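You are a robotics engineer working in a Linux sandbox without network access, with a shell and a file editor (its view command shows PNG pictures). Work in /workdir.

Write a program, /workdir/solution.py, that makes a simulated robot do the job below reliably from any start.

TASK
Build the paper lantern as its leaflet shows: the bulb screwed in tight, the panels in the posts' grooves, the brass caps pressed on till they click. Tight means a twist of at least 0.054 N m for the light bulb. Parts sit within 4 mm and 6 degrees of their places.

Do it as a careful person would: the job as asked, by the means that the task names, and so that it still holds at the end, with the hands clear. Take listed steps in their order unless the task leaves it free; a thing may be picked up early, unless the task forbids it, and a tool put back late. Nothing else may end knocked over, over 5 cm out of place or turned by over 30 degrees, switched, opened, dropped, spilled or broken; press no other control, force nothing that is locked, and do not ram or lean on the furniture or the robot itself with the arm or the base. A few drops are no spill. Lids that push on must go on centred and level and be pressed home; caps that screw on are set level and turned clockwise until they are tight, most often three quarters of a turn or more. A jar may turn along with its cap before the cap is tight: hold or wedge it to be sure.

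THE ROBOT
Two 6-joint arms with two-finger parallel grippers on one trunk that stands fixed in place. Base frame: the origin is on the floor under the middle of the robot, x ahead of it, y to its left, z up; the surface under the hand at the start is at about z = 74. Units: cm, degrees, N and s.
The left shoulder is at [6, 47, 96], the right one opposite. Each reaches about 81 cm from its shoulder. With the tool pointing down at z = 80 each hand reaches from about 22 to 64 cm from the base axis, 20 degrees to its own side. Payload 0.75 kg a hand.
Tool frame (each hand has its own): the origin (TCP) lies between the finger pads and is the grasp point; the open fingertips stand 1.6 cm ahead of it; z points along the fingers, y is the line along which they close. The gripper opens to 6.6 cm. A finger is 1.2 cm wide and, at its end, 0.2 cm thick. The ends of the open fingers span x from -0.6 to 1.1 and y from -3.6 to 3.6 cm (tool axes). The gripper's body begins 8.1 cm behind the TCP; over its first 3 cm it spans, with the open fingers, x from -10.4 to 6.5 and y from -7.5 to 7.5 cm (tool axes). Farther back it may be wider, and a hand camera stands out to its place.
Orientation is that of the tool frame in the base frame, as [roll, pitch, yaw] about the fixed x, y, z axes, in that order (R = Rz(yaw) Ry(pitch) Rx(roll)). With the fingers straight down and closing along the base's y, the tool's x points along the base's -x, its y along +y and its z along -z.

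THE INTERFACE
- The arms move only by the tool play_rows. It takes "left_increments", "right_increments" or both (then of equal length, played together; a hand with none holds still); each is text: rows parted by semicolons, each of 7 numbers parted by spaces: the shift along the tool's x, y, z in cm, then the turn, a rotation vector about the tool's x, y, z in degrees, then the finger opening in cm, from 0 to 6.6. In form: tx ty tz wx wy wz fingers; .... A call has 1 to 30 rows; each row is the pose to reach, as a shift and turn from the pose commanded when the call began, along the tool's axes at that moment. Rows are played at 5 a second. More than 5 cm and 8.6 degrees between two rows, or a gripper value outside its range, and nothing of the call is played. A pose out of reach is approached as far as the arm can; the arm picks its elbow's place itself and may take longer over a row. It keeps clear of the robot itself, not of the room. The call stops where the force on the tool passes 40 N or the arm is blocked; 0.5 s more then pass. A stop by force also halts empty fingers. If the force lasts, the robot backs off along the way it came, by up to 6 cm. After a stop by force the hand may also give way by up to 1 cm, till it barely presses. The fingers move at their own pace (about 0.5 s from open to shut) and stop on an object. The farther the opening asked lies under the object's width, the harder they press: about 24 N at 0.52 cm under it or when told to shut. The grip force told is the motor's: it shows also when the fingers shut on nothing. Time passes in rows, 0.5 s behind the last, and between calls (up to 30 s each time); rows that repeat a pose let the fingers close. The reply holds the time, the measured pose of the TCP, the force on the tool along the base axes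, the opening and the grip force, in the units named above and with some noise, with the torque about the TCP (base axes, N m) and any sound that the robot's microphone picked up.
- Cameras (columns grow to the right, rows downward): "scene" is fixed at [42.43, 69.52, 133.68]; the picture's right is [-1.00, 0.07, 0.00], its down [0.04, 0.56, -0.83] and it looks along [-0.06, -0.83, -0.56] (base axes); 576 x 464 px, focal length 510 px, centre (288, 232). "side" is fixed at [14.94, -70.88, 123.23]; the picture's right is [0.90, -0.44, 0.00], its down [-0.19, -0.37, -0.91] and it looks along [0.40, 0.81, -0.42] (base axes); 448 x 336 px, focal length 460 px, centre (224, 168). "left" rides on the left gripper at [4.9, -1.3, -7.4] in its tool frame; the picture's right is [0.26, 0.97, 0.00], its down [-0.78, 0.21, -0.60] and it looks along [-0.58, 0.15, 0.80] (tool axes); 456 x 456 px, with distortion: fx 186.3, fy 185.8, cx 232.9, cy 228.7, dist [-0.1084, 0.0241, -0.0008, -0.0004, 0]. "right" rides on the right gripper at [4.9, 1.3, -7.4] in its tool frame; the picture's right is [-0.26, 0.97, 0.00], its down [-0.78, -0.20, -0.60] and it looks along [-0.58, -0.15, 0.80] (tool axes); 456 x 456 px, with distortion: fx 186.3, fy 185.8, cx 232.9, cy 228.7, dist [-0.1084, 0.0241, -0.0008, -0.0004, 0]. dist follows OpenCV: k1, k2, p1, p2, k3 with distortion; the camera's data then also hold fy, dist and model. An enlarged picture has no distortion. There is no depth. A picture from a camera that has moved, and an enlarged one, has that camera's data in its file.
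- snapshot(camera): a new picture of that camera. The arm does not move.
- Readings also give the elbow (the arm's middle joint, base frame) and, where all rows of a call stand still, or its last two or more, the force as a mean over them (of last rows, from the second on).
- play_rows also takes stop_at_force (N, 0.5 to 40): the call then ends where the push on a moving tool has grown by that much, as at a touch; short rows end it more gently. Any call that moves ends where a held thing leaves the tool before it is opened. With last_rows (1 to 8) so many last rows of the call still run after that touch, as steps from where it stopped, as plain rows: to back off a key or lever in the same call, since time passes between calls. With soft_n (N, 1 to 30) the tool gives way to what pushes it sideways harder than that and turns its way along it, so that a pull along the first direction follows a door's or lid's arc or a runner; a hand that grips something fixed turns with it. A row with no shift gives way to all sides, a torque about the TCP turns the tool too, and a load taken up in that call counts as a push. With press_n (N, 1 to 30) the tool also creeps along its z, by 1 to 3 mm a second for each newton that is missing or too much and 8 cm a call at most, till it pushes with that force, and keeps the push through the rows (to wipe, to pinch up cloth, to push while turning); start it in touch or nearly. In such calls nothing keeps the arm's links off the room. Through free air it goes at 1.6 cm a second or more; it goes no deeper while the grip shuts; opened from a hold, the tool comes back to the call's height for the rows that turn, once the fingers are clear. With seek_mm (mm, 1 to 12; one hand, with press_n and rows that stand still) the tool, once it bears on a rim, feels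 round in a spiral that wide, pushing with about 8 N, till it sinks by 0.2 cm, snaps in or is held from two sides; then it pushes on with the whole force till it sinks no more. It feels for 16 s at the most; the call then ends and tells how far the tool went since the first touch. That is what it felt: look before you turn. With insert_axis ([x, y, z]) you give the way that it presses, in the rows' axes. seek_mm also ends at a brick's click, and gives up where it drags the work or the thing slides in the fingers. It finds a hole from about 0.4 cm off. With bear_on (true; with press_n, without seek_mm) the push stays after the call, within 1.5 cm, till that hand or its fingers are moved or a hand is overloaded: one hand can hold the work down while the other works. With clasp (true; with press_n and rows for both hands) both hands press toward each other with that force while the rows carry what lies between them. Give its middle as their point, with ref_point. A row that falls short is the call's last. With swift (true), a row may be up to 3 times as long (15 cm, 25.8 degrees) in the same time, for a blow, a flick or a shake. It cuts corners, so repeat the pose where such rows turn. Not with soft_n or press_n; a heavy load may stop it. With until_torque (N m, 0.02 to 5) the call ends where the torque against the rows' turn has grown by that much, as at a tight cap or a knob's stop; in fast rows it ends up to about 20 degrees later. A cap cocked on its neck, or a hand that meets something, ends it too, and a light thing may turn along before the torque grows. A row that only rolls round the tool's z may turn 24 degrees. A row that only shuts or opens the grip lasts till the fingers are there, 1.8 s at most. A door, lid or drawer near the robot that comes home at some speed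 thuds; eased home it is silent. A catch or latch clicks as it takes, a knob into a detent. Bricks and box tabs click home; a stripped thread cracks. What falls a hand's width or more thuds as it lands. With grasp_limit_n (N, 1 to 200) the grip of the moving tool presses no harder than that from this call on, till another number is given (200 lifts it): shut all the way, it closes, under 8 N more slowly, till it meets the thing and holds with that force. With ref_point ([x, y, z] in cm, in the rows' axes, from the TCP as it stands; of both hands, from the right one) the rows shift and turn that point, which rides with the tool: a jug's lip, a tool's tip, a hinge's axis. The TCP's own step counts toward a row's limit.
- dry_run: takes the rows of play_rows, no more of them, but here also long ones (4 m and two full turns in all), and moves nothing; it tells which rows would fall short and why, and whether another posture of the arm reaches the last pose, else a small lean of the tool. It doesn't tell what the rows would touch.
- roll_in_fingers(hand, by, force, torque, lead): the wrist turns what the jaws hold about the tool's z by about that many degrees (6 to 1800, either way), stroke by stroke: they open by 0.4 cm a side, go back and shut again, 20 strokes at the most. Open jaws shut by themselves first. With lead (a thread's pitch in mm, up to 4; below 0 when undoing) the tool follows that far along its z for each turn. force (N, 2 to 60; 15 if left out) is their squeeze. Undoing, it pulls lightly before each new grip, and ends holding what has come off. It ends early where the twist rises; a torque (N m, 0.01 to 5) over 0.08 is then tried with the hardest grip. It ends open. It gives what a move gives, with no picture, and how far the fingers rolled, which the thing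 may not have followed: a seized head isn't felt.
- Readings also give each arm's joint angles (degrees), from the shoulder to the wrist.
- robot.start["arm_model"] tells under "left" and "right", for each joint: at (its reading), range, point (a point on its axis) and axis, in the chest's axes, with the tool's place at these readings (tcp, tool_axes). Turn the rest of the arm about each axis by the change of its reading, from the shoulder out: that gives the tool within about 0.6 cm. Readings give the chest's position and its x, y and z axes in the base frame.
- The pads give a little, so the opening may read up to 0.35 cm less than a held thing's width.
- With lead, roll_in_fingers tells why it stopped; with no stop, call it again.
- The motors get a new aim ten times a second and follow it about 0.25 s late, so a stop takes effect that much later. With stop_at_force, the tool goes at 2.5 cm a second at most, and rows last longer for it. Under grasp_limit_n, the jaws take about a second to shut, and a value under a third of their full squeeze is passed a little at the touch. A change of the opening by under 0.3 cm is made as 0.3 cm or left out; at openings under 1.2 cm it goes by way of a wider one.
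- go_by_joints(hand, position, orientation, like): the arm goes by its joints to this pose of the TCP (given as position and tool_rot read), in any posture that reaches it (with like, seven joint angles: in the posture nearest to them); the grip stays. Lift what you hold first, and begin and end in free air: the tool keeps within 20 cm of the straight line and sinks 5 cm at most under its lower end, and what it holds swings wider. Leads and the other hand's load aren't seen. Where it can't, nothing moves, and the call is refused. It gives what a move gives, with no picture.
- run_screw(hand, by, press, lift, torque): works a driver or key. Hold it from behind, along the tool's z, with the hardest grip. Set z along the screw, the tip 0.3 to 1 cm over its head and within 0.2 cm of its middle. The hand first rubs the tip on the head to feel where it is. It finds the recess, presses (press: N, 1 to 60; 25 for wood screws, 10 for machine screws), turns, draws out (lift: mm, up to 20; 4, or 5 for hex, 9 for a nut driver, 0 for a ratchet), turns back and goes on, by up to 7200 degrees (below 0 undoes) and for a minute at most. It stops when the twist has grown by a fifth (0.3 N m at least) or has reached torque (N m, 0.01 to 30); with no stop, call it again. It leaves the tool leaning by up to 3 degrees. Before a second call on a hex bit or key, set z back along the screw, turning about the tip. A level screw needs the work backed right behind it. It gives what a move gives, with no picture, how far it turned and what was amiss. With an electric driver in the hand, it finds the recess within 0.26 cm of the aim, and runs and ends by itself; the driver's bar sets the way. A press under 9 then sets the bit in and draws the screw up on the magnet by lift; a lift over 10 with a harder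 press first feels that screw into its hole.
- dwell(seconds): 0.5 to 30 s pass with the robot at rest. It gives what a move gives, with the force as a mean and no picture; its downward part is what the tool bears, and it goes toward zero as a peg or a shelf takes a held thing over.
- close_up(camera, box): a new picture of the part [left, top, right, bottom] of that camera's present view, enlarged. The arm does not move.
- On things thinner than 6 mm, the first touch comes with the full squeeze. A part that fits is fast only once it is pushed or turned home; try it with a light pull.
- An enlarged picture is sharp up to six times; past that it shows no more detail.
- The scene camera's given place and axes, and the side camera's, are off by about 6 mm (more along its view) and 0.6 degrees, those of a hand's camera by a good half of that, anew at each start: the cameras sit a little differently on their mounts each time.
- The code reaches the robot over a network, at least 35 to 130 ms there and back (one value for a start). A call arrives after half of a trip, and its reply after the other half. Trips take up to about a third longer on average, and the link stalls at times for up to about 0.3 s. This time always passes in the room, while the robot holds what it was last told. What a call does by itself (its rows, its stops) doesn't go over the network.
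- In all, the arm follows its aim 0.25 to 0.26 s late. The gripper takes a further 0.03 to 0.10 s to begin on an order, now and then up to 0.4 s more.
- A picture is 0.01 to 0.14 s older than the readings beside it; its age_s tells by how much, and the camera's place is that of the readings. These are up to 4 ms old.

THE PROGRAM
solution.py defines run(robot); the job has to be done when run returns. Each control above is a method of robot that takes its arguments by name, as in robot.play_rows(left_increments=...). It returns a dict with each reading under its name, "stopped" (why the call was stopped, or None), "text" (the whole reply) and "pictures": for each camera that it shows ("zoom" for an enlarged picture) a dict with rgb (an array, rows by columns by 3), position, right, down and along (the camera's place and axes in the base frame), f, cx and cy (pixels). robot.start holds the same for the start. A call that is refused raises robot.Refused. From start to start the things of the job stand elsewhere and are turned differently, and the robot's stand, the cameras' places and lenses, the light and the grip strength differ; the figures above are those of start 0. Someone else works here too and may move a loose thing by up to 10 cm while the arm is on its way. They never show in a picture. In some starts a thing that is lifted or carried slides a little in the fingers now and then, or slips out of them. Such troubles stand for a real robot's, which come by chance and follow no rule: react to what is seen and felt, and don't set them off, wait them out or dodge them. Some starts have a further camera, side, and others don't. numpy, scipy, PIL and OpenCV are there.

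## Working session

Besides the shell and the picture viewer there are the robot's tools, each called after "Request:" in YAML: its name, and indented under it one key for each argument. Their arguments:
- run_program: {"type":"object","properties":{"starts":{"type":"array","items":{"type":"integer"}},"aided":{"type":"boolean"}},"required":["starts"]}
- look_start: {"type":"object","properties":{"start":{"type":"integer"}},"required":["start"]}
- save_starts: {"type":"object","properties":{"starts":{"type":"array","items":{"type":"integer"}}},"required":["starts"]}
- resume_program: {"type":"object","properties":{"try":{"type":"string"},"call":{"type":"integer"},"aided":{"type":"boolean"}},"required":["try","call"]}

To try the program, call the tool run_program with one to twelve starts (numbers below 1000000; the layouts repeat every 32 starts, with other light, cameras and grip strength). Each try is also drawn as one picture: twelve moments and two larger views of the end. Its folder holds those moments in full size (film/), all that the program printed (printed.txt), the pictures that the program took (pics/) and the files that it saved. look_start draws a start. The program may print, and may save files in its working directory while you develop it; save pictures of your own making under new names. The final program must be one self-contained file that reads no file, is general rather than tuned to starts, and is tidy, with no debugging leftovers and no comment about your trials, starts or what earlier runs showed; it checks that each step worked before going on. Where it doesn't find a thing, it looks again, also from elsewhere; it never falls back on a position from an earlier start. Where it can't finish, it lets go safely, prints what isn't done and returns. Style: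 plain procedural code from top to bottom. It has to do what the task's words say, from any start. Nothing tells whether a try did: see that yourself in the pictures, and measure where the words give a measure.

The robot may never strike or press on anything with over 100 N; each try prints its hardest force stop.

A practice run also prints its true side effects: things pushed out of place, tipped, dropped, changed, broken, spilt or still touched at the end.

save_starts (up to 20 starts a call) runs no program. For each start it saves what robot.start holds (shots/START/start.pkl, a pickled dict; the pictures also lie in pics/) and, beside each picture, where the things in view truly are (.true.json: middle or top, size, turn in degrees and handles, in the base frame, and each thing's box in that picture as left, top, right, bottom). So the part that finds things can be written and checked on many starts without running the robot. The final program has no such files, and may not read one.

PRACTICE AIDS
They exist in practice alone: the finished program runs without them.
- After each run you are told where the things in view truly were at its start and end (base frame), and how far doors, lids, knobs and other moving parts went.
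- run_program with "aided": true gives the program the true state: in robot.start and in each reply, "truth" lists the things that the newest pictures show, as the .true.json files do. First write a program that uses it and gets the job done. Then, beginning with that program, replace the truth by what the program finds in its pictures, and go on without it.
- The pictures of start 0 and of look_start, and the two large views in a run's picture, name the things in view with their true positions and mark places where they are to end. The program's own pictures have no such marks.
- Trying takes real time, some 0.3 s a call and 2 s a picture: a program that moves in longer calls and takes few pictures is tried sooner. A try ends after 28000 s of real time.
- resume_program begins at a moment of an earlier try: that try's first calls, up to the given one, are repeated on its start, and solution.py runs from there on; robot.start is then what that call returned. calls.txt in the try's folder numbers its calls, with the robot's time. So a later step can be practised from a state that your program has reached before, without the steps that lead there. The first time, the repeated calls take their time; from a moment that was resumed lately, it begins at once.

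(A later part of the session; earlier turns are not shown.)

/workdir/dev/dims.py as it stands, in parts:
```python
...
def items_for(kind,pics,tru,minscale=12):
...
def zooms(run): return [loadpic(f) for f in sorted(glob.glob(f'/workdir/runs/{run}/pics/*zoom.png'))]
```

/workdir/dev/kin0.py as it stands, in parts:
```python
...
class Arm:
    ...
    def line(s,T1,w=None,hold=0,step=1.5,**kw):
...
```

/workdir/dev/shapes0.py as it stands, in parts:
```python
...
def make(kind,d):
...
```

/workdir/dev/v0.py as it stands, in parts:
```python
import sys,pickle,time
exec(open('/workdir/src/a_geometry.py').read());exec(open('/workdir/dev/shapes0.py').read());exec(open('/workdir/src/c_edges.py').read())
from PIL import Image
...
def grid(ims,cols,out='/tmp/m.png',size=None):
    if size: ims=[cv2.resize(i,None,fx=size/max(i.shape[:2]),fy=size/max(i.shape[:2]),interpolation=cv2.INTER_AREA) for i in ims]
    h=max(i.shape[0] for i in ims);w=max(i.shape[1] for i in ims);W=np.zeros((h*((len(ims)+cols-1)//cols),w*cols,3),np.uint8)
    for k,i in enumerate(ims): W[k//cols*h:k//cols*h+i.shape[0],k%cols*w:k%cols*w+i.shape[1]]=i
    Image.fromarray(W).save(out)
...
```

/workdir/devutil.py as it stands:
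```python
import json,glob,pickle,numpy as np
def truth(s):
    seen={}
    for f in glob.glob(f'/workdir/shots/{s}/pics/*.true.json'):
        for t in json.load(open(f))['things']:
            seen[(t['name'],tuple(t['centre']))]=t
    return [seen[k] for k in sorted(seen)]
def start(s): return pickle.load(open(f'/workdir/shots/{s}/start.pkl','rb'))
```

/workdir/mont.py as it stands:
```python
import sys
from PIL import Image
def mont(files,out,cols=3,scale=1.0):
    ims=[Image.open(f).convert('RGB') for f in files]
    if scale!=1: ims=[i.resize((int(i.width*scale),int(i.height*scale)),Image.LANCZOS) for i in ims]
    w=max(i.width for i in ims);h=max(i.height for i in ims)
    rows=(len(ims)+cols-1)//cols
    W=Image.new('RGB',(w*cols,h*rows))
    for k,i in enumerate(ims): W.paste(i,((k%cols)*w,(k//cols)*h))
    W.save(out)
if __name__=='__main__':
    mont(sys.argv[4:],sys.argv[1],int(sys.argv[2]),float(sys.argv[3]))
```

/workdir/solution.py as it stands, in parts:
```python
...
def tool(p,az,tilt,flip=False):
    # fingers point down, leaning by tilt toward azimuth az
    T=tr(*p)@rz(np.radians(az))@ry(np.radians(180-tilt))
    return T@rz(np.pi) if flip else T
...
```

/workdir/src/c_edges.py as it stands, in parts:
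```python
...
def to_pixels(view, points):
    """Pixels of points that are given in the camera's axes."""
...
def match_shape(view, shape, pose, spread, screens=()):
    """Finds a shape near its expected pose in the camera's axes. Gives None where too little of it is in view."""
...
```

```bash
cd /workdir; cat dev/t5.py; cat dev/dims.py; ls runs; ls shots/0 shots/0/pics; python -c "
from devutil import *
for t in truth(0): print(t)
s=start(0); print(s.keys()); print({k:(v if k!='rgb' else v.shape) for k,v in s['pictures']['left'].items()})"
```

```text
exec(open('/workdir/dev/v0.py').read())
np.set_printoptions(precision=2)
MASS=[(1,0.79,(2.1,0,22.6)),(2,0.32,(0,0,10.6)),(2,0.415,(0,0,25.1)),(4,0.115,(-1,0,4.7)),(5,0.25,(0,0,9.5)),(5,0.42,(-2.3,0,10.5)),(5,0.17,(0,0,15))]
def gtorque(links):
    J=joint_twists(links);t=np.zeros(6)
    for l,m,c in MASS:
        p=apply(links[l],c);F=np.array([0,0,-9.81*m]);t[:l+1]+=(np.r_[F,np.cross(p,F)]@J)[:l+1]/100
    return t
def solve(s,feat,prior,slack,extra=0.0,verbose=True):
    objs,out=pickle.load(open(f'/tmp/meas{s}.pkl','rb'))
    idx={};sig=[]
    def add(n,sg): idx[n]=slice(len(sig),len(sig)+len(sg));sig.extend(sg)
    for c in('scene','side'): add(c,[.7]*3+[.6*DEG]*3)
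    for h in HANDS: add(h+'m',[.35]*3+[.4*DEG]*3);add(h,prior);add(h+'b',[extra[0]+1e-5]*3+[extra[1]*DEG+1e-6]*3);add(h+'l',([extra[2]+1e-5]*3+[extra[3]*DEG+1e-6]*3)*5)
    for i,(k,T) in enumerate(objs): add(i,{'panel':[.03,.25,.01,.035,.003,.005],'post':[.03,.03,.01,.003,.003,.01]}.get(k,[.03,.03,.005,.001,.001,.005]))
    for n,o in enumerate(out): add(('s',n),slack if o[2] is not None else [1e-6]*6)
    sig=np.array(sig);x=np.zeros(len(sig))
    for it in range(7):
        H=np.diag(1/sig**2);g=-x/sig**2;chi=[];E={h:[] for h in HANDS};prev={}
        for n,(cam,Tp,Tr,q,qc,ms) in enumerate(out):
            Jc=np.zeros((6,len(x)))
            if Tr is None: Tc=Tp@from_twist(x[idx[cam]]);Jc[:,idx[cam]]=adjoint(Tc)
            else:
                L=link_poses(cam,q);tau=gtorque(L);d=np.sign(q-prev.get(cam,q));prev[cam]=q
                F=feat(q,tau,d,qc-q);e=F@x[idx[cam]]+x[idx['s',n]];L2=link_poses(cam,q+e);B=shift(*SHOULDER[cam]);Bx=B@from_twist(x[idx[cam+'b']])@inverse(B)
                xl=x[idx[cam+'l']].reshape(5,6)
                for k in range(5): Bx=Bx@L2[k]@from_twist(xl[k])@inverse(L2[k])
                Jc[:,idx[cam+'l']]=np.concatenate([adjoint(L2[k]) for k in range(5)],1)
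                Th=Bx@L2[6]@inverse(L[6])@Tr;Tc=Th@inverse(Tr)@Tp@from_twist(x[idx[cam+'m']]);Jq=joint_twists(L2)
                Jc[:,idx[cam]]=Jq@F;Jc[:,idx['s',n]]=Jq;Jc[:,idx[cam+'m']]=adjoint(Tc);Jc[:,idx[cam+'b']]=adjoint(B)
                E[cam].append(np.r_[e,x[idx['s',n]],tau,q,d,qc-q])
            for i,Tm,Hm,ql in ms:
                To=objs[i][1]@from_twist(x[idx[i]]);G=-adjoint(inverse(To))@Jc;G[:,idx[i]]+=np.eye(6)
                r=to_twist(inverse(To)@Tc@Tm);W=np.linalg.inv(np.linalg.inv(Hm+1e-6*np.eye(6))+np.diag([.01**2]*3+[.0005**2]*3));c=r@W@r
                w=1/(1+c/20) if it>2 else 1;chi.append(c);nz=np.flatnonzero(np.abs(G).sum(0));Gz=G[:,nz];H[np.ix_(nz,nz)]+=w*Gz.T@W@Gz;g[nz]+=w*Gz.T@W@r
        x=x+np.linalg.solve(H,g)
    chi=np.array(chi);cost=np.sum(20*np.log(1+chi/20))+np.sum((x/sig)**2)+np.linalg.slogdet(H*np.outer(sig,sig))[1]
    if verbose:
        print('start',s,'cost %.0f'%cost,'chi med %.1f'%np.median(chi),'bad',(chi>30).sum(),len(chi),'scene',x[idx['scene']][:3],x[idx['scene']][3:]/DEG)
        for h in HANDS: print(' ',h,'mount',x[idx[h+'m']][:3],x[idx[h+'m']][3:]/DEG,'base',x[idx[h+'b']][:3],x[idx[h+'b']][3:]/DEG,'\n   par',x[idx[h]]/DEG,'\n   links',x[idx[h+'l']].reshape(5,6).ravel()*np.tile([1,1,1,57.3,57.3,57.3],5) if extra[2]+extra[3] else '','\n   slack rms',np.array(E[h])[:,6:12].std(0)/DEG)
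    return cost,{h:np.array(E[h]) for h in HANDS}
if __name__=='__main__':
    feat=lambda q,tau,d,dq:np.c_[np.eye(6),np.diag(tau)[:,1:]]
    R={}
    for s in(0,1,3): R[s]=solve(s,feat,[2*DEG]*6+[.5*DEG,.5*DEG,2*DEG,2*DEG,5*DEG],[.4*DEG]*6)[1]
    pickle.dump(R,open('/tmp/R.pkl','wb'))
exec(open('/workdir/dev/v0.py').read())
def fitdims(kind,items,fixed,iters=8,gates=(5,4,3,3,2,2,1.5,1.5),minq=0.4,oneach=None):
    # items: list of [view,pose,spread]
    d=dict(DIM[kind]);d.setdefault('bias',0.);keys=[k for k in d if k not in fixed];good=[]
    for v,pose,sp in items:
        f=match_shape(v,make(kind,d),pose,sp)
        if f and f['quality']>minq: good.append([v,pose@from_twist(f['twist']),sp])
        for k in('distance',): v.pop(k,None)
    print(kind,len(good),'of',len(items))
    for it in range(iters):
        sh=make(kind,d);shs=[make(kind,dict(d,**{k:d[k]+1e-3})) for k in keys]
        H=np.eye(len(keys))/0.3**2;g=np.zeros(len(keys));back=[];qs=[]
        for item in good:
            v,pose,sp=item[:3]
            pts,tan,line=edge_samples(v,sh,pose,())
            if len(pts)<16: back.append(None);continue
            px,n,mo=sample_motion(v,pose,pts,tan);ac=np.arctan2(n[:,1],n[:,0])
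            m=v['edge tree'].query(np.c_[px,2.5*np.cos(2*ac),2.5*np.sin(2*ac)])[1];gap=v['edge points'][m]-px;r=(gap*n).sum(1);sg=v['edge rise'][m]*np.sign(np.cos(v['edge angle'][m]-ac));r=r-d['bias']*sg
            gate=gates[min(it,len(gates)-1)]*max(1,v['focal'][0]/np.median(apply(pose,pts)[:,2])/30)
            w=(np.abs(wrap(v['edge angle'][m]-ac,np.pi))<0.45)*(np.hypot(*gap.T)<gate+1)*np.maximum(1-(r/gate)**2,0)**2
            qs.append(w.mean())
            eye=inverse(pose)[:3,3];L0=shape_lines(sh,eye)[0][line];fr=(np.linalg.norm(pts-L0[:,0],axis=1)/np.linalg.norm(L0[:,1]-L0[:,0],axis=1))[:,None]
            A=(n[:,None]@mo)[:,0];B=[]
            for s2 in shs:
                L=shape_lines(s2,eye)[0][line];B.append(((L[:,0]+fr*(L[:,1]-L[:,0])-pts)*1e3*A[:,:3]).sum(1))
            B=np.array(B).T
            if 'bias' in keys: B[:,keys.index('bias')]=sg
            w=w/gate**2*2
            Haa=A.T@(A*w[:,None])+np.linalg.inv(sp)*oneach if oneach else A.T@(A*w[:,None])+np.linalg.inv(sp)
            Hab=A.T@(B*w[:,None]);ga=A.T@(w*r);K=np.linalg.solve(Haa,np.c_[Hab,ga])
            H+=B.T@(B*w[:,None])-Hab.T@K[:,:-1];g+=B.T@(w*r)-Hab.T@K[:,-1];back.append(K)
            item[3:]=[dict(samples=(pts,tan,line),agree=w*gate**2/2)]
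        st=np.linalg.solve(H,g)
        for k,s in zip(keys,st): d[k]+=s
        for item,K in zip(good,back):
            if K is not None: item[1]=item[1]@from_twist(K[:,-1]-K[:,:-1]@st)
    print({k:round(float(x),3) for k,x in d.items()},'q',np.mean(qs).round(2),'sd',np.sqrt(np.diag(np.linalg.inv(H))).round(3));DIM[kind]=d
    return good
NAME=dict(base='lantern base',frame='lantern top frame',post='lantern post',panel='paper panel',cap='brass post cap',bulb='light bulb')
def items_for(kind,pics,tru,minscale=12):
    out=[]
    for p in pics:
        v=mkview(p);fixed=p['rgb'].shape[0]!=456
        for t in tru:
            if t['name']!=NAME[kind]: continue
            pose=inverse(v['T'])@truepose(t);c=apply(pose,[0,0,t['size'][2]/2*(1.9 if kind=='post' and not fixed else 1)])
            if inside_picture(v,c,-60 if kind in('base','panel') else 15) and v['focal'][0]/c[2]>minscale: out.append([v,pose,relspread(pose,0.7 if fixed else 0.8,(0.6 if fixed else 2)*DEG,0.05,0.03)])
    return out
from devutil import truth
def zooms(run): return [loadpic(f) for f in sorted(glob.glob(f'/workdir/runs/{run}/pics/*zoom.png'))]
002_start5
003_start0
004_start0
005_start0
006_start0
007_start0
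007_start1
007_start3
008_start5
shots/0:
pics
start.pkl

shots/0/pics:
000_left.json
000_left.png
000_left.true.json
000_right.json
000_right.png
000_right.true.json
000_scene.json
000_scene.png
000_scene.true.json
000_side.json
000_side.png
000_side.true.json
{'name': 'brass post cap', 'centre': [29.8, -8.8, 74.8], 'size': [1.7, 1.7, 2.7], 'yaw': 36.0, 'tilt': 90, 'foot_top_z': [74.0, 75.7], 'box': [27, 19, 57, 51]}
{'name': 'brass post cap', 'centre': [32.6, 1.3, 74.8], 'size': [1.7, 1.7, 2.7], 'yaw': -7.0, 'tilt': 90, 'foot_top_z': [74.0, 75.7], 'box': [109, 68, 122, 89]}
{'name': 'brass post cap', 'centre': [42.9, 22.5, 74.8], 'size': [1.7, 1.7, 2.7], 'yaw': 21.0, 'tilt': 90, 'foot_top_z': [74.0, 75.7], 'box': [217, 153, 226, 167]}
{'name': 'brass post cap', 'centre': [62.2, -6.9, 74.8], 'size': [1.7, 1.7, 2.7], 'yaw': -163.0, 'tilt': 90, 'foot_top_z': [74.0, 75.7]}
{'name': 'lantern base', 'centre': [49.4, 0.5, 76.4], 'size': [14.0, 14.0, 4.8], 'yaw': 94.0, 'tilt': 0, 'foot_top_z': [74.0, 78.8], 'box': [72, 127, 153, 179]}
{'name': 'lantern post', 'centre': [35.5, 7.7, 82.8], 'size': [1.6, 1.6, 17.6], 'yaw': -90.0, 'tilt': 0, 'foot_top_z': [74.0, 91.6], 'box': [99, 98, 155, 122]}
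{'name': 'lantern post', 'centre': [35.5, 12.9, 82.8], 'size': [1.6, 1.6, 17.6], 'yaw': 0.0, 'tilt': 0, 'foot_top_z': [74.0, 91.6], 'box': [146, 105, 184, 130]}
{'name': 'lantern post', 'centre': [35.5, 18.1, 82.8], 'size': [1.6, 1.6, 17.6], 'yaw': 90.0, 'tilt': 0, 'foot_top_z': [74.0, 91.6], 'box': [190, 112, 213, 138]}
{'name': 'lantern post', 'centre': [35.5, 23.3, 82.8], 'size': [1.6, 1.6, 17.6], 'yaw': -90.0, 'tilt': 0, 'foot_top_z': [74.0, 91.6], 'box': [230, 118, 247, 148]}
{'name': 'lantern top frame', 'centre': [54.3, -17.5, 76.3], 'size': [13.4, 13.4, 4.6], 'yaw': -88.0, 'tilt': 0, 'foot_top_z': [74.0, 78.6], 'box': [-1, 135, 78, 184]}
{'name': 'light bulb', 'centre': [41.3, -21.4, 75.5], 'size': [3.5, 3.5, 7.3], 'yaw': 72.0, 'tilt': 79, 'foot_top_z': [73.1, 77.9], 'box': [-2, 99, 22, 119]}
{'name': 'paper panel', 'centre': [47.3, 20.0, 81.1], 'size': [9.8, 0.5, 13.4], 'yaw': -90.0, 'tilt': 2, 'foot_top_z': [74.4, 87.8], 'box': [170, 172, 230, 212]}
{'name': 'paper panel', 'centre': [51.7, 20.0, 81.1], 'size': [9.8, 0.5, 13.4], 'yaw': -90.0, 'tilt': 2, 'foot_top_z': [74.4, 87.8], 'box': [169, 203, 225, 234]}
{'name': 'paper panel', 'centre': [55.3, 20.0, 81.1], 'size': [9.8, 0.5, 13.4], 'yaw': -90.0, 'tilt': 2, 'foot_top_z': [74.4, 87.8], 'box': [169, 226, 222, 246]}
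{'name': 'paper panel', 'centre': [59.7, 20.0, 81.1], 'size': [9.8, 0.5, 13.4], 'yaw': -90.0, 'tilt': 2, 'foot_top_z': [74.4, 87.8], 'box': [168, 239, 218, 263]}
{'name': 'yellow valve', 'centre': [36.6, -29.3, 78.2], 'size': [2.9, 2.9, 7.8], 'yaw': -90.0, 'tilt': 0, 'foot_top_z': [74.3, 82.0]}
dict_keys(['stopped', 'text', 'time_s', 'left_position', 'left_tool_rot', 'left_force', 'left_ft_torque', 'left_width', 'left_grasp_force', 'left_joint angles', 'left_elbow', 'right_position', 'right_tool_rot', 'right_force', 'right_ft_torque', 'right_width', 'right_grasp_force', 'right_joint angles', 'right_elbow', 'chest position', 'chest axes', 'pictures', 'arm_model'])
{'position': array([ 30.73,  20.64, 114.91]), 'right': array([-0.2536,  0.9672,  0.0134]), 'down': array([0.783 , 0.1971, 0.59  ]), 'along': array([ 0.568 ,  0.1601, -0.8073]), 'f': 186.3, 'cx': 232.9, 'cy': 228.7, 'fy': 185.8, 'dist': array([-0.1084,  0.0241, -0.0008, -0.0004,  0.    ]), 'model': 'radial', 'age_s': 0.045, 'rgb': (456, 456, 3)}
```

View /workdir/start0/pics/000_scene.png

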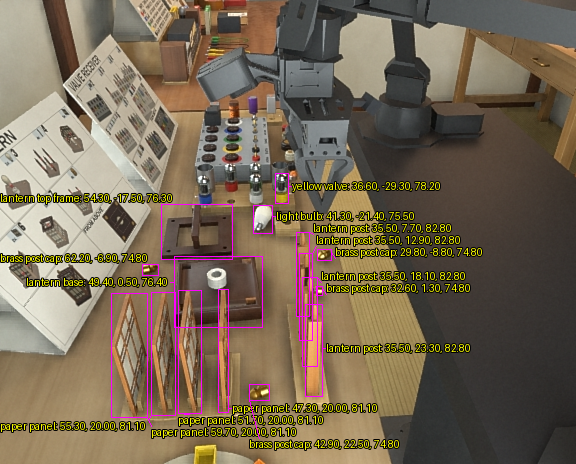

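View /workdir/start0/pics/000_side.png

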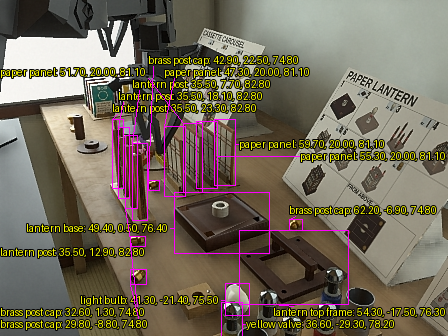

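```bash
cd /workdir; python -c "
from devutil import *
for s in range(16):
    T=truth(s);st=start(s)
    f=lambda n:' '.join('(%.0f,%.0f|%.0f)'%(t['centre'][0],t['centre'][1],t['yaw']) for t in T if t['name']==n)
    p=[t for t in T if t['name']=='lantern post'][0]['centre']
    print(s,'off',round(p[0]-35.5),round(p[1]-7.7),'base',f('lantern base'),'frame',f('lantern top frame'),'bulb',f('light bulb'),'caps',f('brass post cap'),'| scene',st['pictures']['scene']['position'].round(0),'side',st['pictures']['side']['position'].round(0),'L',np.round(st['left_position']),'R',np.round(st['right_position']))
"
```

```text
0 off 0 0 base (49,0|94) frame (54,-18|-88) bulb (41,-21|72) caps (30,-9|36) (33,1|-7) (43,22|21) (62,-7|-163) | scene [ 42.  70. 134.] side [ 15. -71. 123.] L [ 36.  22. 107.] R [35. -7. 98.]
1 off 0 -20 base (54,-18|-177) frame (55,-37|-112) bulb (32,-37|71) caps (37,-18|-93) (38,-30|-10) (42,6|105) (43,-28|-53) | scene [  19. -111.  165.] side [  9. -96. 107.] L [ 34.   8. 102.] R [ 34. -24. 106.]
2 off 0 0 base (50,4|143) frame (52,-16|-97) bulb (39,-13|-69) caps (31,-5|25) (31,-12|54) (40,-21|67) (63,-3|-24) | scene [ 29.  97. 159.] side [  4. -68. 117.] L [33. 13. 99.] R [ 27. -11. 106.]
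3 off -5 -5 base (53,-2|19) frame (53,-20|-96) bulb (39,2|54) caps (36,-13|-29) (39,-27|0) (41,-10|121) (42,-17|153) | scene [ 81.  20. 159.] side [  8. -79. 119.] L [ 34.  10. 104.] R [ 32. -15. 105.]
4 off 0 0 base (48,4|-102) frame (49,-16|-4) bulb (60,7|-100) caps (31,3|84) (32,-1|5) (34,-12|112) (42,24|54) | scene [ 15.  61. 142.] side [  22. -110.  121.] L [ 35.  22. 107.] R [ 33. -11.  98.]
5 off 0 5 base (48,9|99) frame (50,-13|-177) bulb (61,-4|-105) caps (30,25|36) (34,-4|4) (43,20|136) (67,8|142) | scene [ 16. -60. 135.] side [ 12.  79. 110.] L [ 34.  24. 107.] R [ 28.  -7. 107.]
6 off 0 0 base (50,3|61) frame (53,-15|-90) bulb (36,-14|-178) caps (29,8|-66) (34,-6|75) (43,-21|-126) (64,-7|177) | scene [ 20. -55. 143.] side [-29. -39. 110.] L [ 29.  75. 101.] R [ 34.  -7. 101.]
7 off -5 -5 base (54,-1|-102) frame (53,-19|165) bulb (38,-7|-29) caps (26,-10|-139) (37,-27|-16) (39,-22|-105) (55,-31|137) | scene [ 82. -23. 159.] side [ 19.  67. 122.] L [ 33.  12. 101.] R [ 31. -17. 105.]
8 off 0 -20 base (54,-18|-133) frame (58,-39|-89) bulb (42,-39|-156) caps (30,8|-2) (38,-32|-142) (40,-20|-23) (42,-0|-117) | scene [ 70. -78. 145.] side [  9. -88. 115.] L [ 38.  64. 103.] R [ 36. -29.  99.]
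9 off 0 -20 base (56,-16|-125) frame (53,-35|-96) bulb (38,-27|-121) caps (34,12|117) (42,-12|-69) (42,-1|20) (42,5|-109) | scene [ 32.  39. 154.] side [ 17. -90. 112.] L [ 29.   2. 105.] R [ 42. -37. 104.]
10 off -5 -5 base (47,1|-175) frame (48,-22|-19) bulb (31,-8|-84) caps (30,26|-31) (35,6|-87) (38,-10|99) (54,-10|-179) | scene [ 22. -59. 150.] side [ -16. -141.  143.] L [ 32.  14. 101.] R [ 34. -10. 104.]
11 off 0 0 base (53,3|27) frame (59,-18|-104) bulb (31,-21|-94) caps (34,-10|-156) (41,1|-93) (43,-10|-25) (44,-22|-77) | scene [ 65.  48. 162.] side [  -5. -102.  142.] L [38. 18. 99.] R [ 27.  -9. 107.]
12 off -5 -5 base (52,-2|150) frame (55,-24|-98) bulb (37,-28|-79) caps (32,-18|87) (35,-9|171) (36,8|7) (36,-0|-51) | scene [ 24.  62. 141.] side [  12. -115.  134.] L [ 33.  11. 100.] R [ 35. -23. 103.]
13 off 0 0 base (50,-0|179) frame (53,-17|9) bulb (29,-26|-150) caps (28,15|30) (31,0|121) (38,1|24) (62,-6|78) | scene [-44. -52. 216.] side [-24. -46. 117.] L [37. 19. 99.] R [ 28.  -8. 106.]
14 off -5 -5 base (48,-2|-92) frame (53,-21|-173) bulb (40,-24|-67) caps (28,33|4) (31,-6|115) (31,-18|-138) (61,1|99) | scene [ 32. -73. 134.] side [  4.  76. 123.] L [ 33.  13. 100.] R [ 27. -10. 107.]
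15 off -5 0 base (41,0|174) frame (51,-18|-166) bulb (59,5|-24) caps (26,-2|65) (27,-9|-122) (38,-12|103) (60,-4|159) | scene [ 75. -50. 145.] side [  -1. -106.  128.] L [38. 16. 98.] R [ 32. -14. 102.]
```

```bash
cd /workdir; python mont.py /tmp/m.png 4 0.8 shots/{0,1,2,3,4,5,6,7,8,9,10,11}/pics/000_scene.png
```

```text
(no output)
```

View /tmp/m.png

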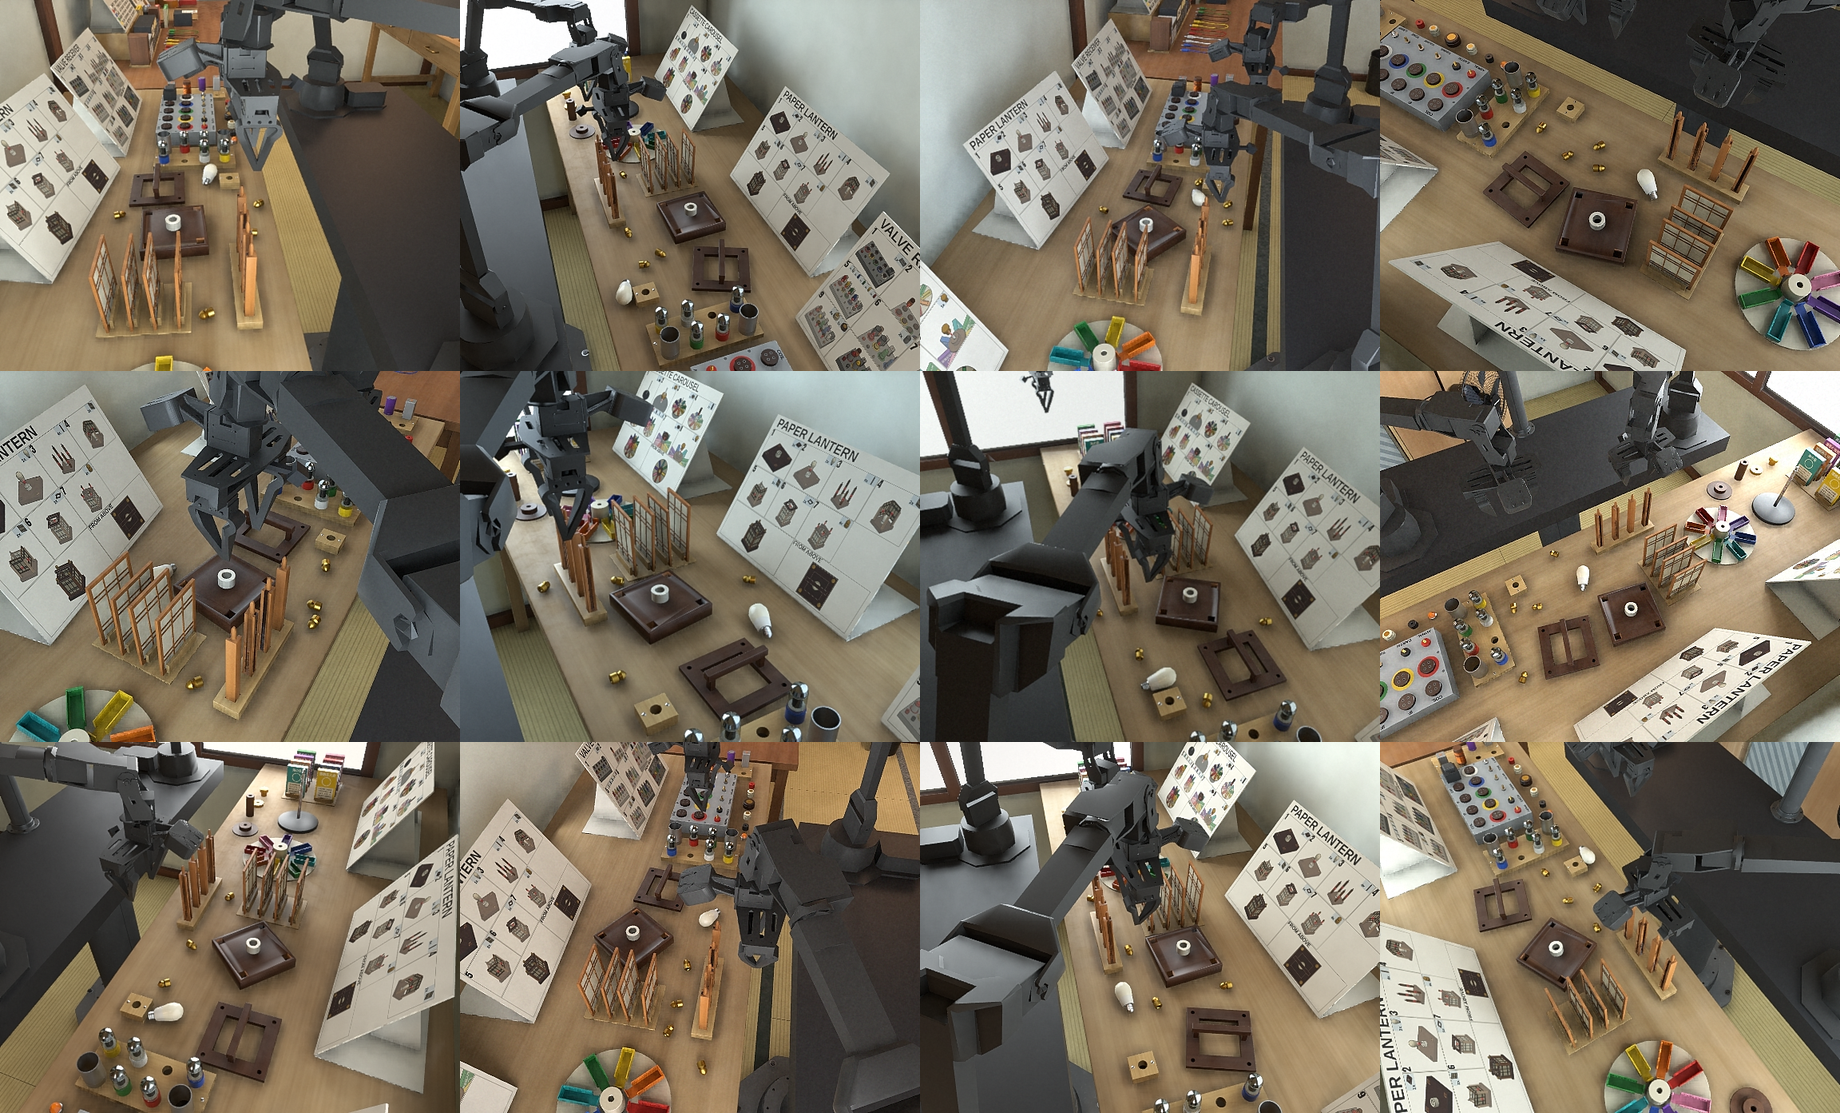

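```bash
cd /workdir; cp src/a_geometry.py dev/a_geometry_old.py; sed -i "s#/workdir/src/a_geometry.py#/workdir/dev/a_geometry_old.py#; s#/workdir/src/c_edges.py#/workdir/dev/c_edges_old.py#" dev/v0.py; cp src/c_edges.py dev/c_edges_old.py
cat > src/a_geometry.py <<'EOF'
"""Builds the paper lantern: bulb, posts, panels, top frame, caps.

Lengths are in cm and angles in radians unless a name says otherwise. Poses are 4 x 4 matrices, or
stacks of them; a twist is a shift followed by a rotation vector. All that is known about the arms,
the cameras and the parts is kept in one dict, the cell.
"""
import itertools

import cv2
import numpy as np
from scipy.spatial import cKDTree

DEG = np.pi / 180
TABLE = 74.0
HANDS = ("left", "right")
OTHER = {"left": "right", "right": "left"}
X, Y, Z = np.eye(3)


# ---------------------------------------------------------------- poses

def shift(x, y, z):
    pose = np.zeros(np.broadcast(x, y, z).shape + (4, 4)) + np.eye(4)
    pose[..., 0, 3], pose[..., 1, 3], pose[..., 2, 3] = x, y, z
    return pose


def turn_about(axis, angle):
    pose = np.zeros(np.shape(angle) + (4, 4)) + np.eye(4)
    a, b = (axis + 1) % 3, (axis + 2) % 3
    pose[..., a, a] = pose[..., b, b] = np.cos(angle)
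    pose[..., b, a], pose[..., a, b] = np.sin(angle), -np.sin(angle)
    return pose


def turn_x(angle):
    return turn_about(0, angle)


def turn_y(angle):
    return turn_about(1, angle)


def turn_z(angle):
    return turn_about(2, angle)


def inverse(pose):
    result = np.zeros_like(pose)
    result[..., :3, :3] = np.swapaxes(pose[..., :3, :3], -1, -2)
    result[..., :3, 3:] = -result[..., :3, :3] @ pose[..., :3, 3:]
    result[..., 3, 3] = 1
    return result


def apply(pose, points):
    """The points, given in the axes of a pose, in those of its parent; a stack of poses takes rows of points."""
    points = np.asarray(points, float)
    origin = pose[..., None, :3, 3] if pose.ndim > 2 and points.ndim > 1 else pose[..., :3, 3]
    return points @ np.swapaxes(pose[..., :3, :3], -1, -2) + origin


def from_twist(twist):
    pose = np.eye(4)
    pose[:3, :3] = cv2.Rodrigues(np.array(twist[3:], float))[0]
    pose[:3, 3] = twist[:3]
    return pose


def to_twist(pose):
    rot = pose[:3, :3]
    axis = np.array([rot[2, 1] - rot[1, 2], rot[0, 2] - rot[2, 0], rot[1, 0] - rot[0, 1]]) / 2
    sine, cosine = np.linalg.norm(axis), (np.trace(rot) - 1) / 2
    if sine < 1e-3 and cosine < 0:
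        return np.r_[pose[:3, 3], cv2.Rodrigues(rot)[0].ravel()]
    return np.r_[pose[:3, 3], axis * np.arctan2(sine, cosine) / max(sine, 1e-12)]


def adjoint(pose):
    """Carries a twist from the pose's own axes to its parent's."""
    x, y, z = pose[:3, 3]
    result = np.zeros((6, 6))
    result[:3, :3] = result[3:, 3:] = pose[:3, :3]
    result[:3, 3:] = np.array([[0, -z, y], [z, 0, -x], [-y, x, 0]]) @ pose[:3, :3]
    return result


def unit(vectors):
    return vectors / np.maximum(np.linalg.norm(vectors, axis=-1, keepdims=True), 1e-12)


def wrap(angle, period=2 * np.pi):
    return (angle + period / 2) % period - period / 2


def heading(vector):
    return np.arctan2(vector[..., 1], vector[..., 0])


def combinations(*values):
    """One flat array for each list of values; together they hold every combination."""
    return [grid.ravel() for grid in np.meshgrid(*values, indexing="ij")]


def flat_pose(x, y, yaw, z=TABLE):
    return shift(x, y, z) @ turn_z(yaw)


def tool_turn(azimuth, lean):
    """Fingers down, their tips leaning toward the azimuth. A lean over zero has the hand camera on the low side."""
    return turn_z(azimuth) @ turn_y(np.pi - lean)


def between(start, end, parts):
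    """Poses on the straight way from one pose to another."""
    twist = to_twist(inverse(start) @ end)
    return np.array([start @ from_twist(twist * part) for part in parts])


# ---------------------------------------------------------------- the arms' joints

SHOULDER = {"left": shift(6, 47, 96), "right": shift(6, -47, 96)}
JOINT_SIGN = {"left": np.array([-1, 1, 1, -1, 1, -1]), "right": np.ones(6)}
JOINT_RANGE = DEG * np.array([[-150, -80, 31, -140, 14, -170], [150, 67, 165, 140, 120, 170]])
ELBOW, FOREARM, HAND_LENGTH = np.array([5.955, 0, 30.0]), 30.0, 19.975


def link_poses(shoulder, q):
    """The frames of the six joints, then that of the tool."""
    waist = shoulder @ turn_z(q[..., 0])
    upper = waist @ turn_y(q[..., 1])
    elbow = upper @ shift(*ELBOW) @ turn_y(q[..., 2])
    fore = elbow @ shift(0, 0, FOREARM) @ turn_z(q[..., 3])
    wrist = fore @ turn_y(q[..., 4])
    roll = wrist @ turn_z(q[..., 5])
    return waist, upper, elbow, fore, wrist, roll, roll @ shift(0, 0, HAND_LENGTH)


def forward(shoulder, q):
    return link_poses(shoulder, q)[6]


def joint_twists(links):
    """Columns: the twist of each joint in the base frame."""
    axes = np.array([link[:3, k] for link, k in zip(links, (2, 1, 1, 2, 1, 2))])
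    points = np.array([link[:3, 3] for link in links[:6]])
    return np.c_[np.cross(points, axes), axes].T


def posture(shoulder, pose):
    """The joint angles for a tool pose, elbow up and wrist bent forward. Out of reach, the arm is straight."""
    pose = inverse(shoulder) @ pose
    wrist = pose[..., :3, 3] - HAND_LENGTH * pose[..., :3, 2]
    upper, crook = np.linalg.norm(ELBOW), np.arctan2(ELBOW[0], ELBOW[2])
    cosine = np.clip(((wrist ** 2).sum(-1) - upper ** 2 - FOREARM ** 2) / (2 * upper * FOREARM), -1, 1)
    bend = np.arccos(cosine)
    waist = heading(wrist)
    pitch = (np.arctan2(np.hypot(wrist[..., 0], wrist[..., 1]), wrist[..., 2])
             - np.arctan2(FOREARM * np.sin(bend), upper + FOREARM * cosine))
    rot = turn_y(-pitch - bend) @ turn_z(-waist) @ pose
    return np.stack([waist, pitch - crook, bend + crook, np.arctan2(rot[..., 1, 2], rot[..., 0, 2]),
                     np.arccos(np.clip(rot[..., 2, 2], -1, 1)), np.arctan2(rot[..., 2, 1], -rot[..., 2, 0])], -1)


def joint_room(q):
    """How far the joint that is nearest to the end of its range is from that end."""
    return np.minimum(q - JOINT_RANGE[0], JOINT_RANGE[1] - q).min(-1)
EOF
python - <<'EOF'
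from devutil import *
s=start(0)
for j in s['arm_model']['left']['joints'] if 'joints' in s['arm_model']['left'] else []: print(j)
print(s['arm_model']['left'].keys())
import pickle
g=pickle.load(open('runs/008_start5/g.pkl','rb'));print(type(g),len(g))
EOF
cat solution.py | tail -40
```

```text
dict_keys(['at', 'range', 'point', 'axis', 'slides', 'tcp', 'tool_axes'])
<class 'tuple'> 2
        h=s.h;s.r=r;s.T=pose(r[h+'_position'],r[h+'_tool_rot']);s.qm=ik(h,s.T,s.q)
        s.log.append((s.q.copy(),s.qm,qread(h,r),r[h+'_force'],r['time_s'],r['stopped']));return r
    def line(s,T1,w=None,hold=0,step=1.5,**kw):
        h=s.h
        if w is not None: s.w=w
        T0=fk(h,s.q);D=np.linalg.inv(T0)@T1;rv=Rot.from_matrix(D[:3,:3]).as_rotvec()
        n=int(max(1,np.ceil(np.linalg.norm(D[:3,3])/step),np.ceil(np.degrees(np.linalg.norm(rv))/6)))
        Ts=[];q=s.q
        for k in range(1,n+1):
            E=np.eye(4);E[:3,3]=D[:3,3]*k/n;E[:3,:3]=Rot.from_rotvec(rv*k/n).as_matrix();Ts.append(T0@E);q=ik(h,Ts[-1],q)
        r=s.play(T0,Ts+[T1]*hold,**kw);s.q=q;return s.rec(r)
def tool(p,az,tilt,flip=False):
    # fingers point down, leaning by tilt toward azimuth az
    T=tr(*p)@rz(np.radians(az))@ry(np.radians(180-tilt))
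    return T@rz(np.pi) if flip else T
def project(pic,P):
    d=np.atleast_2d(P)-pic['position'];x=d@pic['right'];y=d@pic['down'];z=d@pic['along'];x=x/z;y=y/z
    if 'dist' in pic and pic['dist'] is not None:
        k1,k2,p1,p2,_=pic['dist'];r2=x*x+y*y;g=1+k1*r2+k2*r2*r2;x,y=x*g,y*g
    return np.c_[pic['f']*x+pic['cx'],pic.get('fy',pic['f'])*y+pic['cy']]
def zoom(robot,cam,pic,P,half):
    u,v=project(pic,P)[0];H,W=pic['rgb'].shape[:2];hu=half*W/H
    u=np.clip(u,hu,W-hu);v=np.clip(v,half,H-half)
    return robot.close_up(camera=cam,box=[int(u-hu),int(v-half),int(u+hu),int(v+half)])['pictures']['zoom']
def snap(robot,cam): return robot.snapshot(camera=cam)['pictures'][cam]
def run(robot):
    L=Arm(robot,'left');R=Arm(robot,'right');out=[];log=[]
    R.goq(ik('right',tool([15,-20,110],70,10),R.q))
    R.goq(ik('right',tool([-5,-22,112],110,10),R.q))
    p=robot.start['pictures']['scene'];P=np.array([33,8,103.]);d=P-p['position'];d/=np.linalg.norm(d)
    z=np.array([0,0,-1.])+d*d[2];z/=np.linalg.norm(z);s=np.cross(z,d)
    for x,w in ((s,6.6),(d,6.6),(d,0),(-d,1.6)):
        T=np.eye(4);T[:3,:3]=np.c_[x,np.cross(z,x),z];T[:3,3]=P
        q=ik('left',T,L.q);print(np.degrees(q));L.goq(q,w=w,hold=3)
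        out.append((L.T,zoom(robot,'scene',p,P-z*8,105),zoom(robot,'scene',p,P-z*2.5,42),L.r['left_width']))
    rng=np.random.default_rng(0);q0=ik('left',tool([38,15,104],-30,25),L.q);L.goq(q0)
    for k in range(60):
        r=L.goq(q0+np.radians(rng.uniform(-1,1,6))*[3,3,3,3,3,3],hold=0)
        log.append((L.q.copy(),L.qm,r['left_force'],r['left_ft_torque']))
    pickle.dump((out,log),open('g.pkl','wb'))
```

```bash
cd /workdir; python - <<'EOF'
exec(open('dev/v0.py').read())
from devutil import *
import glob
for r in sorted(glob.glob('runs/*')): print(r,len(glob.glob(r+'/pics/*.png')))
EOF
python mont.py /tmp/m.png 5 0.8 $(ls runs/00[2-6]*/pics/*zoom.png | awk 'NR%2==0' | head -20)
```

```text
runs/002_start5 16
runs/003_start0 4
runs/004_start0 4
runs/005_start0 14
runs/006_start0 22
runs/007_start0 84
runs/007_start1 84
runs/007_start3 84
runs/008_start5 12
```

View /tmp/m.png

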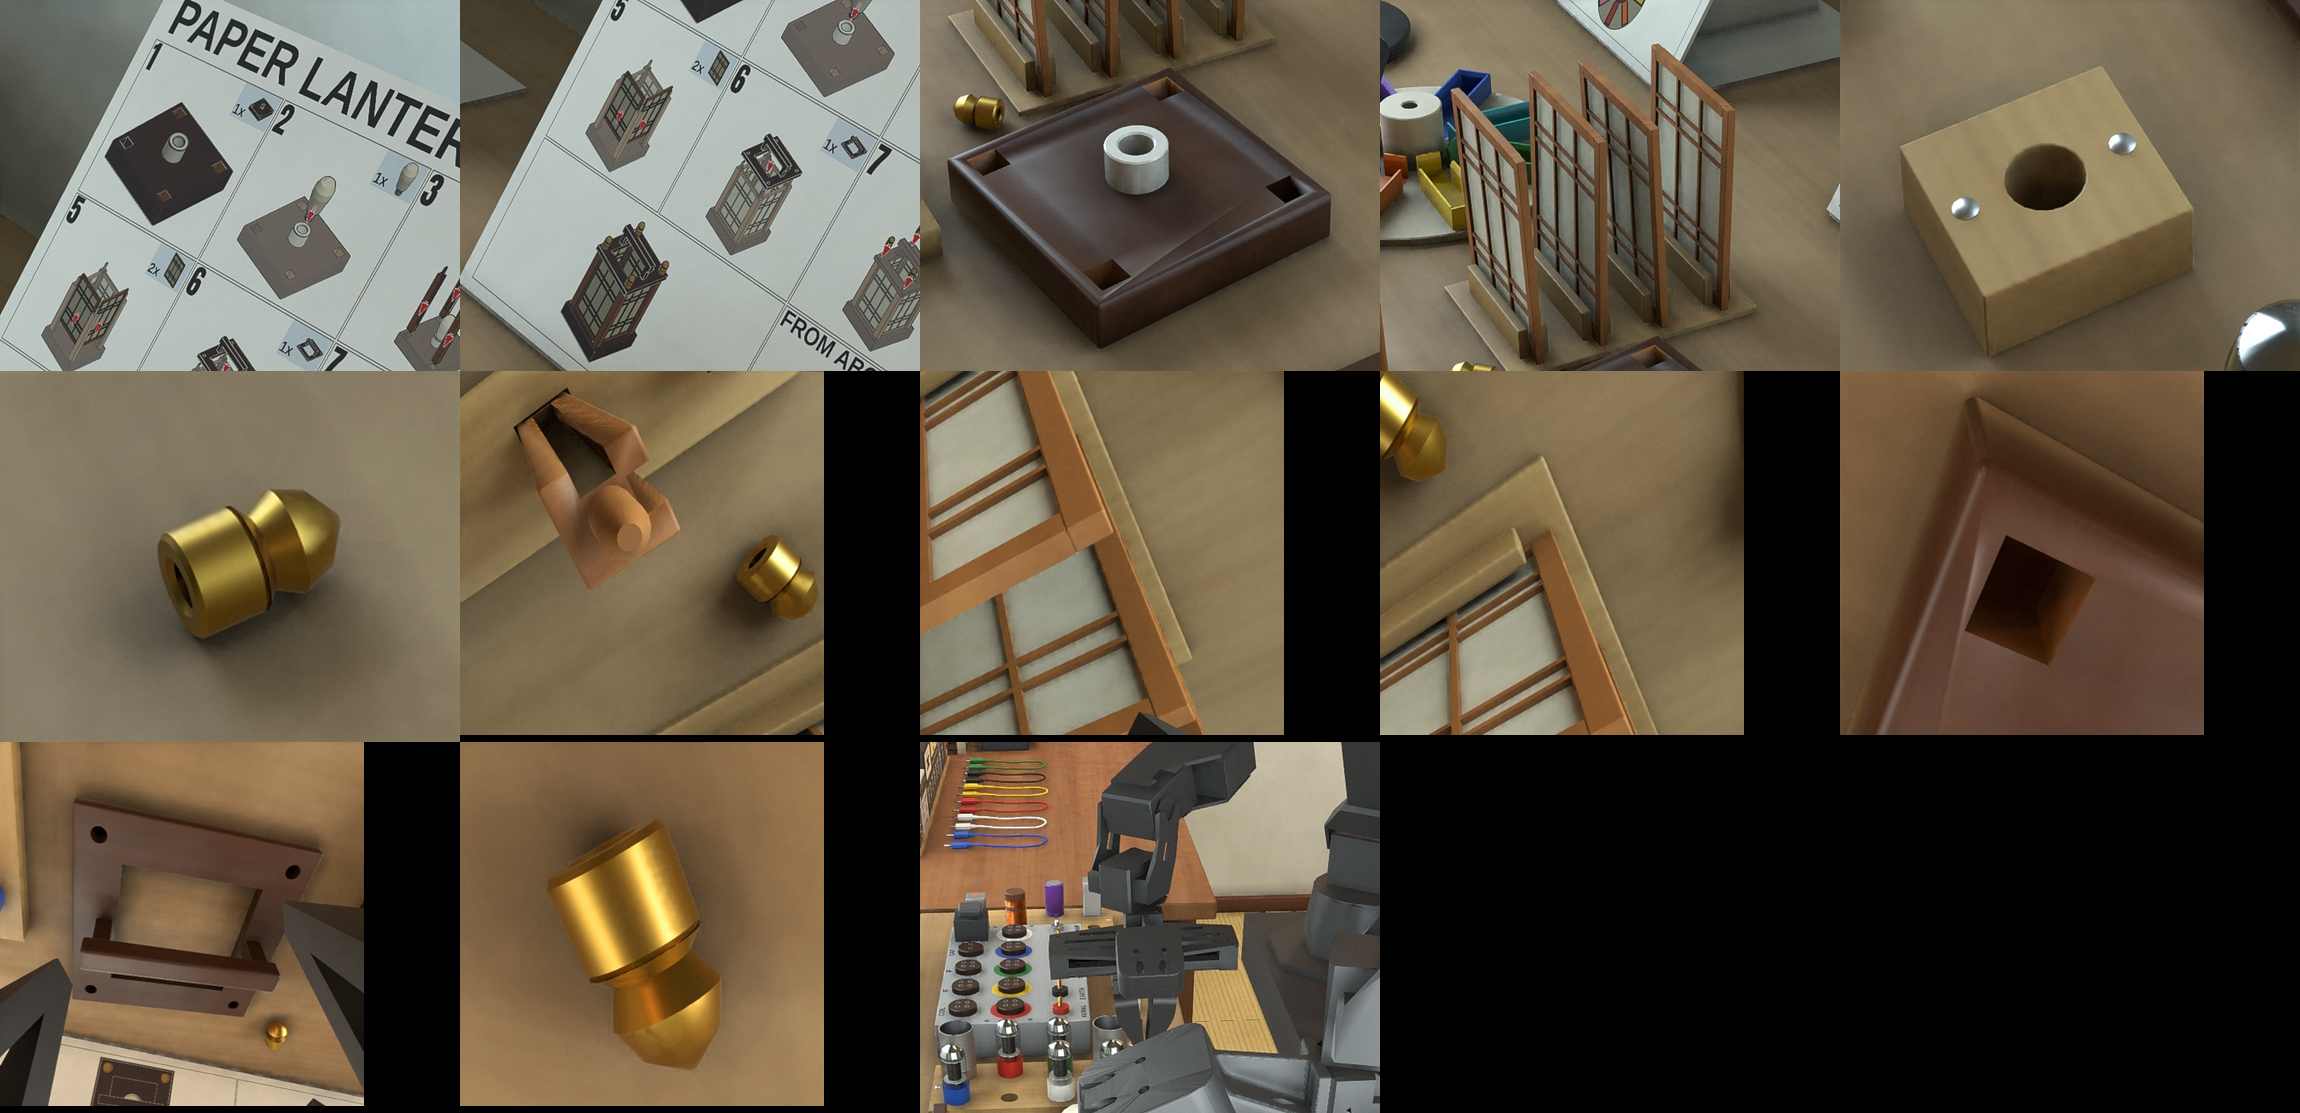

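```bash
cd /workdir; cat > /tmp/a.py <<'EOF'
import sys;sys.path.insert(0,'/workdir')
exec(open('/workdir/dev/dims.py').read())
def rect(v,pose,o,ex,ey,W,H,s=40):
    u,w=np.meshgrid(np.arange(W*s)/s,np.arange(H*s)/s);P=np.array(o)+u[...,None]*np.array(ex)+w[...,None]*np.array(ey)
    px=to_pixels(v,apply(pose,P.reshape(-1,3))).reshape(P.shape[:2]+(2,)).astype(np.float32)
    im=cv2.remap(v['rgb'],px[...,0],px[...,1],cv2.INTER_CUBIC)
    for k in range(W): cv2.line(im,(k*s,0),(k*s,8),(0,255,255))
    for k in range(H): cv2.line(im,(0,k*s),(8,k*s),(0,255,255))
    return im
ims=[]
tru=truth(5);its=items_for('panel',zooms('002_start5'),tru)
best=[]
for v,pose,sp in its:
    f=match_shape(v,make('panel',DIM['panel']),pose,sp)
    if f: best.append((f['quality'],v,pose@from_twist(f['twist'])))
best.sort(key=lambda t:-t[0]);print([round(b[0],2) for b in best])
q,v,pose=best[0];eye=inverse(pose)[:3,3];print(eye)
ims.append(rect(v,pose,(-6,0.2*np.sign(eye[1]),15),(1,0,0),(0,0,-1),12,17))
# caps and bulb
for kind,runs in (('cap',[('006_start0',0),('005_start0',0),('002_start5',5)]),('bulb',[('002_start5',5),('006_start0',0),('007_start3',3)])):
    c=[]
    for r,s in runs:
        for v,pose,sp in items_for(kind,zooms(r),truth(s),25):
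            f=match_shape(v,make(kind,DIM[kind]),pose,sp)
            if f:
                P=pose@from_twist(f['twist']);e=inverse(P)[:3,3];c.append((f['quality'],v['focal'][0]/np.linalg.norm(e),np.degrees(np.arctan2(e[2]-1,np.hypot(*e[:2]))),v,P,e))
    c.sort(key=lambda t:-t[1]*(abs(t[2])<35)*t[0]);print([(round(t[0],2),round(t[1]),round(t[2])) for t in c[:8]])
    for t in c[:2]:
        s=unit(np.cross(t[5],Z));ims.append(rect(t[3],t[4],-2*s+Z*(3 if kind=='cap' else 8),s,-Z,4,4 if kind=='cap' else 9,130 if kind=='cap' else 75))
grid(ims,5)
EOF
python /tmp/a.py
```

```text
[np.float64(0.92), np.float64(0.82), np.float64(0.76), np.float64(0.76), np.float64(0.74), np.float64(0.66), np.float64(0.62)]
[ 84.509 -37.394  59.877]
[(np.float64(0.61), 71, -6), (np.float64(0.46), 79, -14), (np.float64(0.5), 34, -21), (np.float64(0.47), 35, -1)]
[(np.float64(0.18), 40, 3), (np.float64(0.22), 41, 57)]
```

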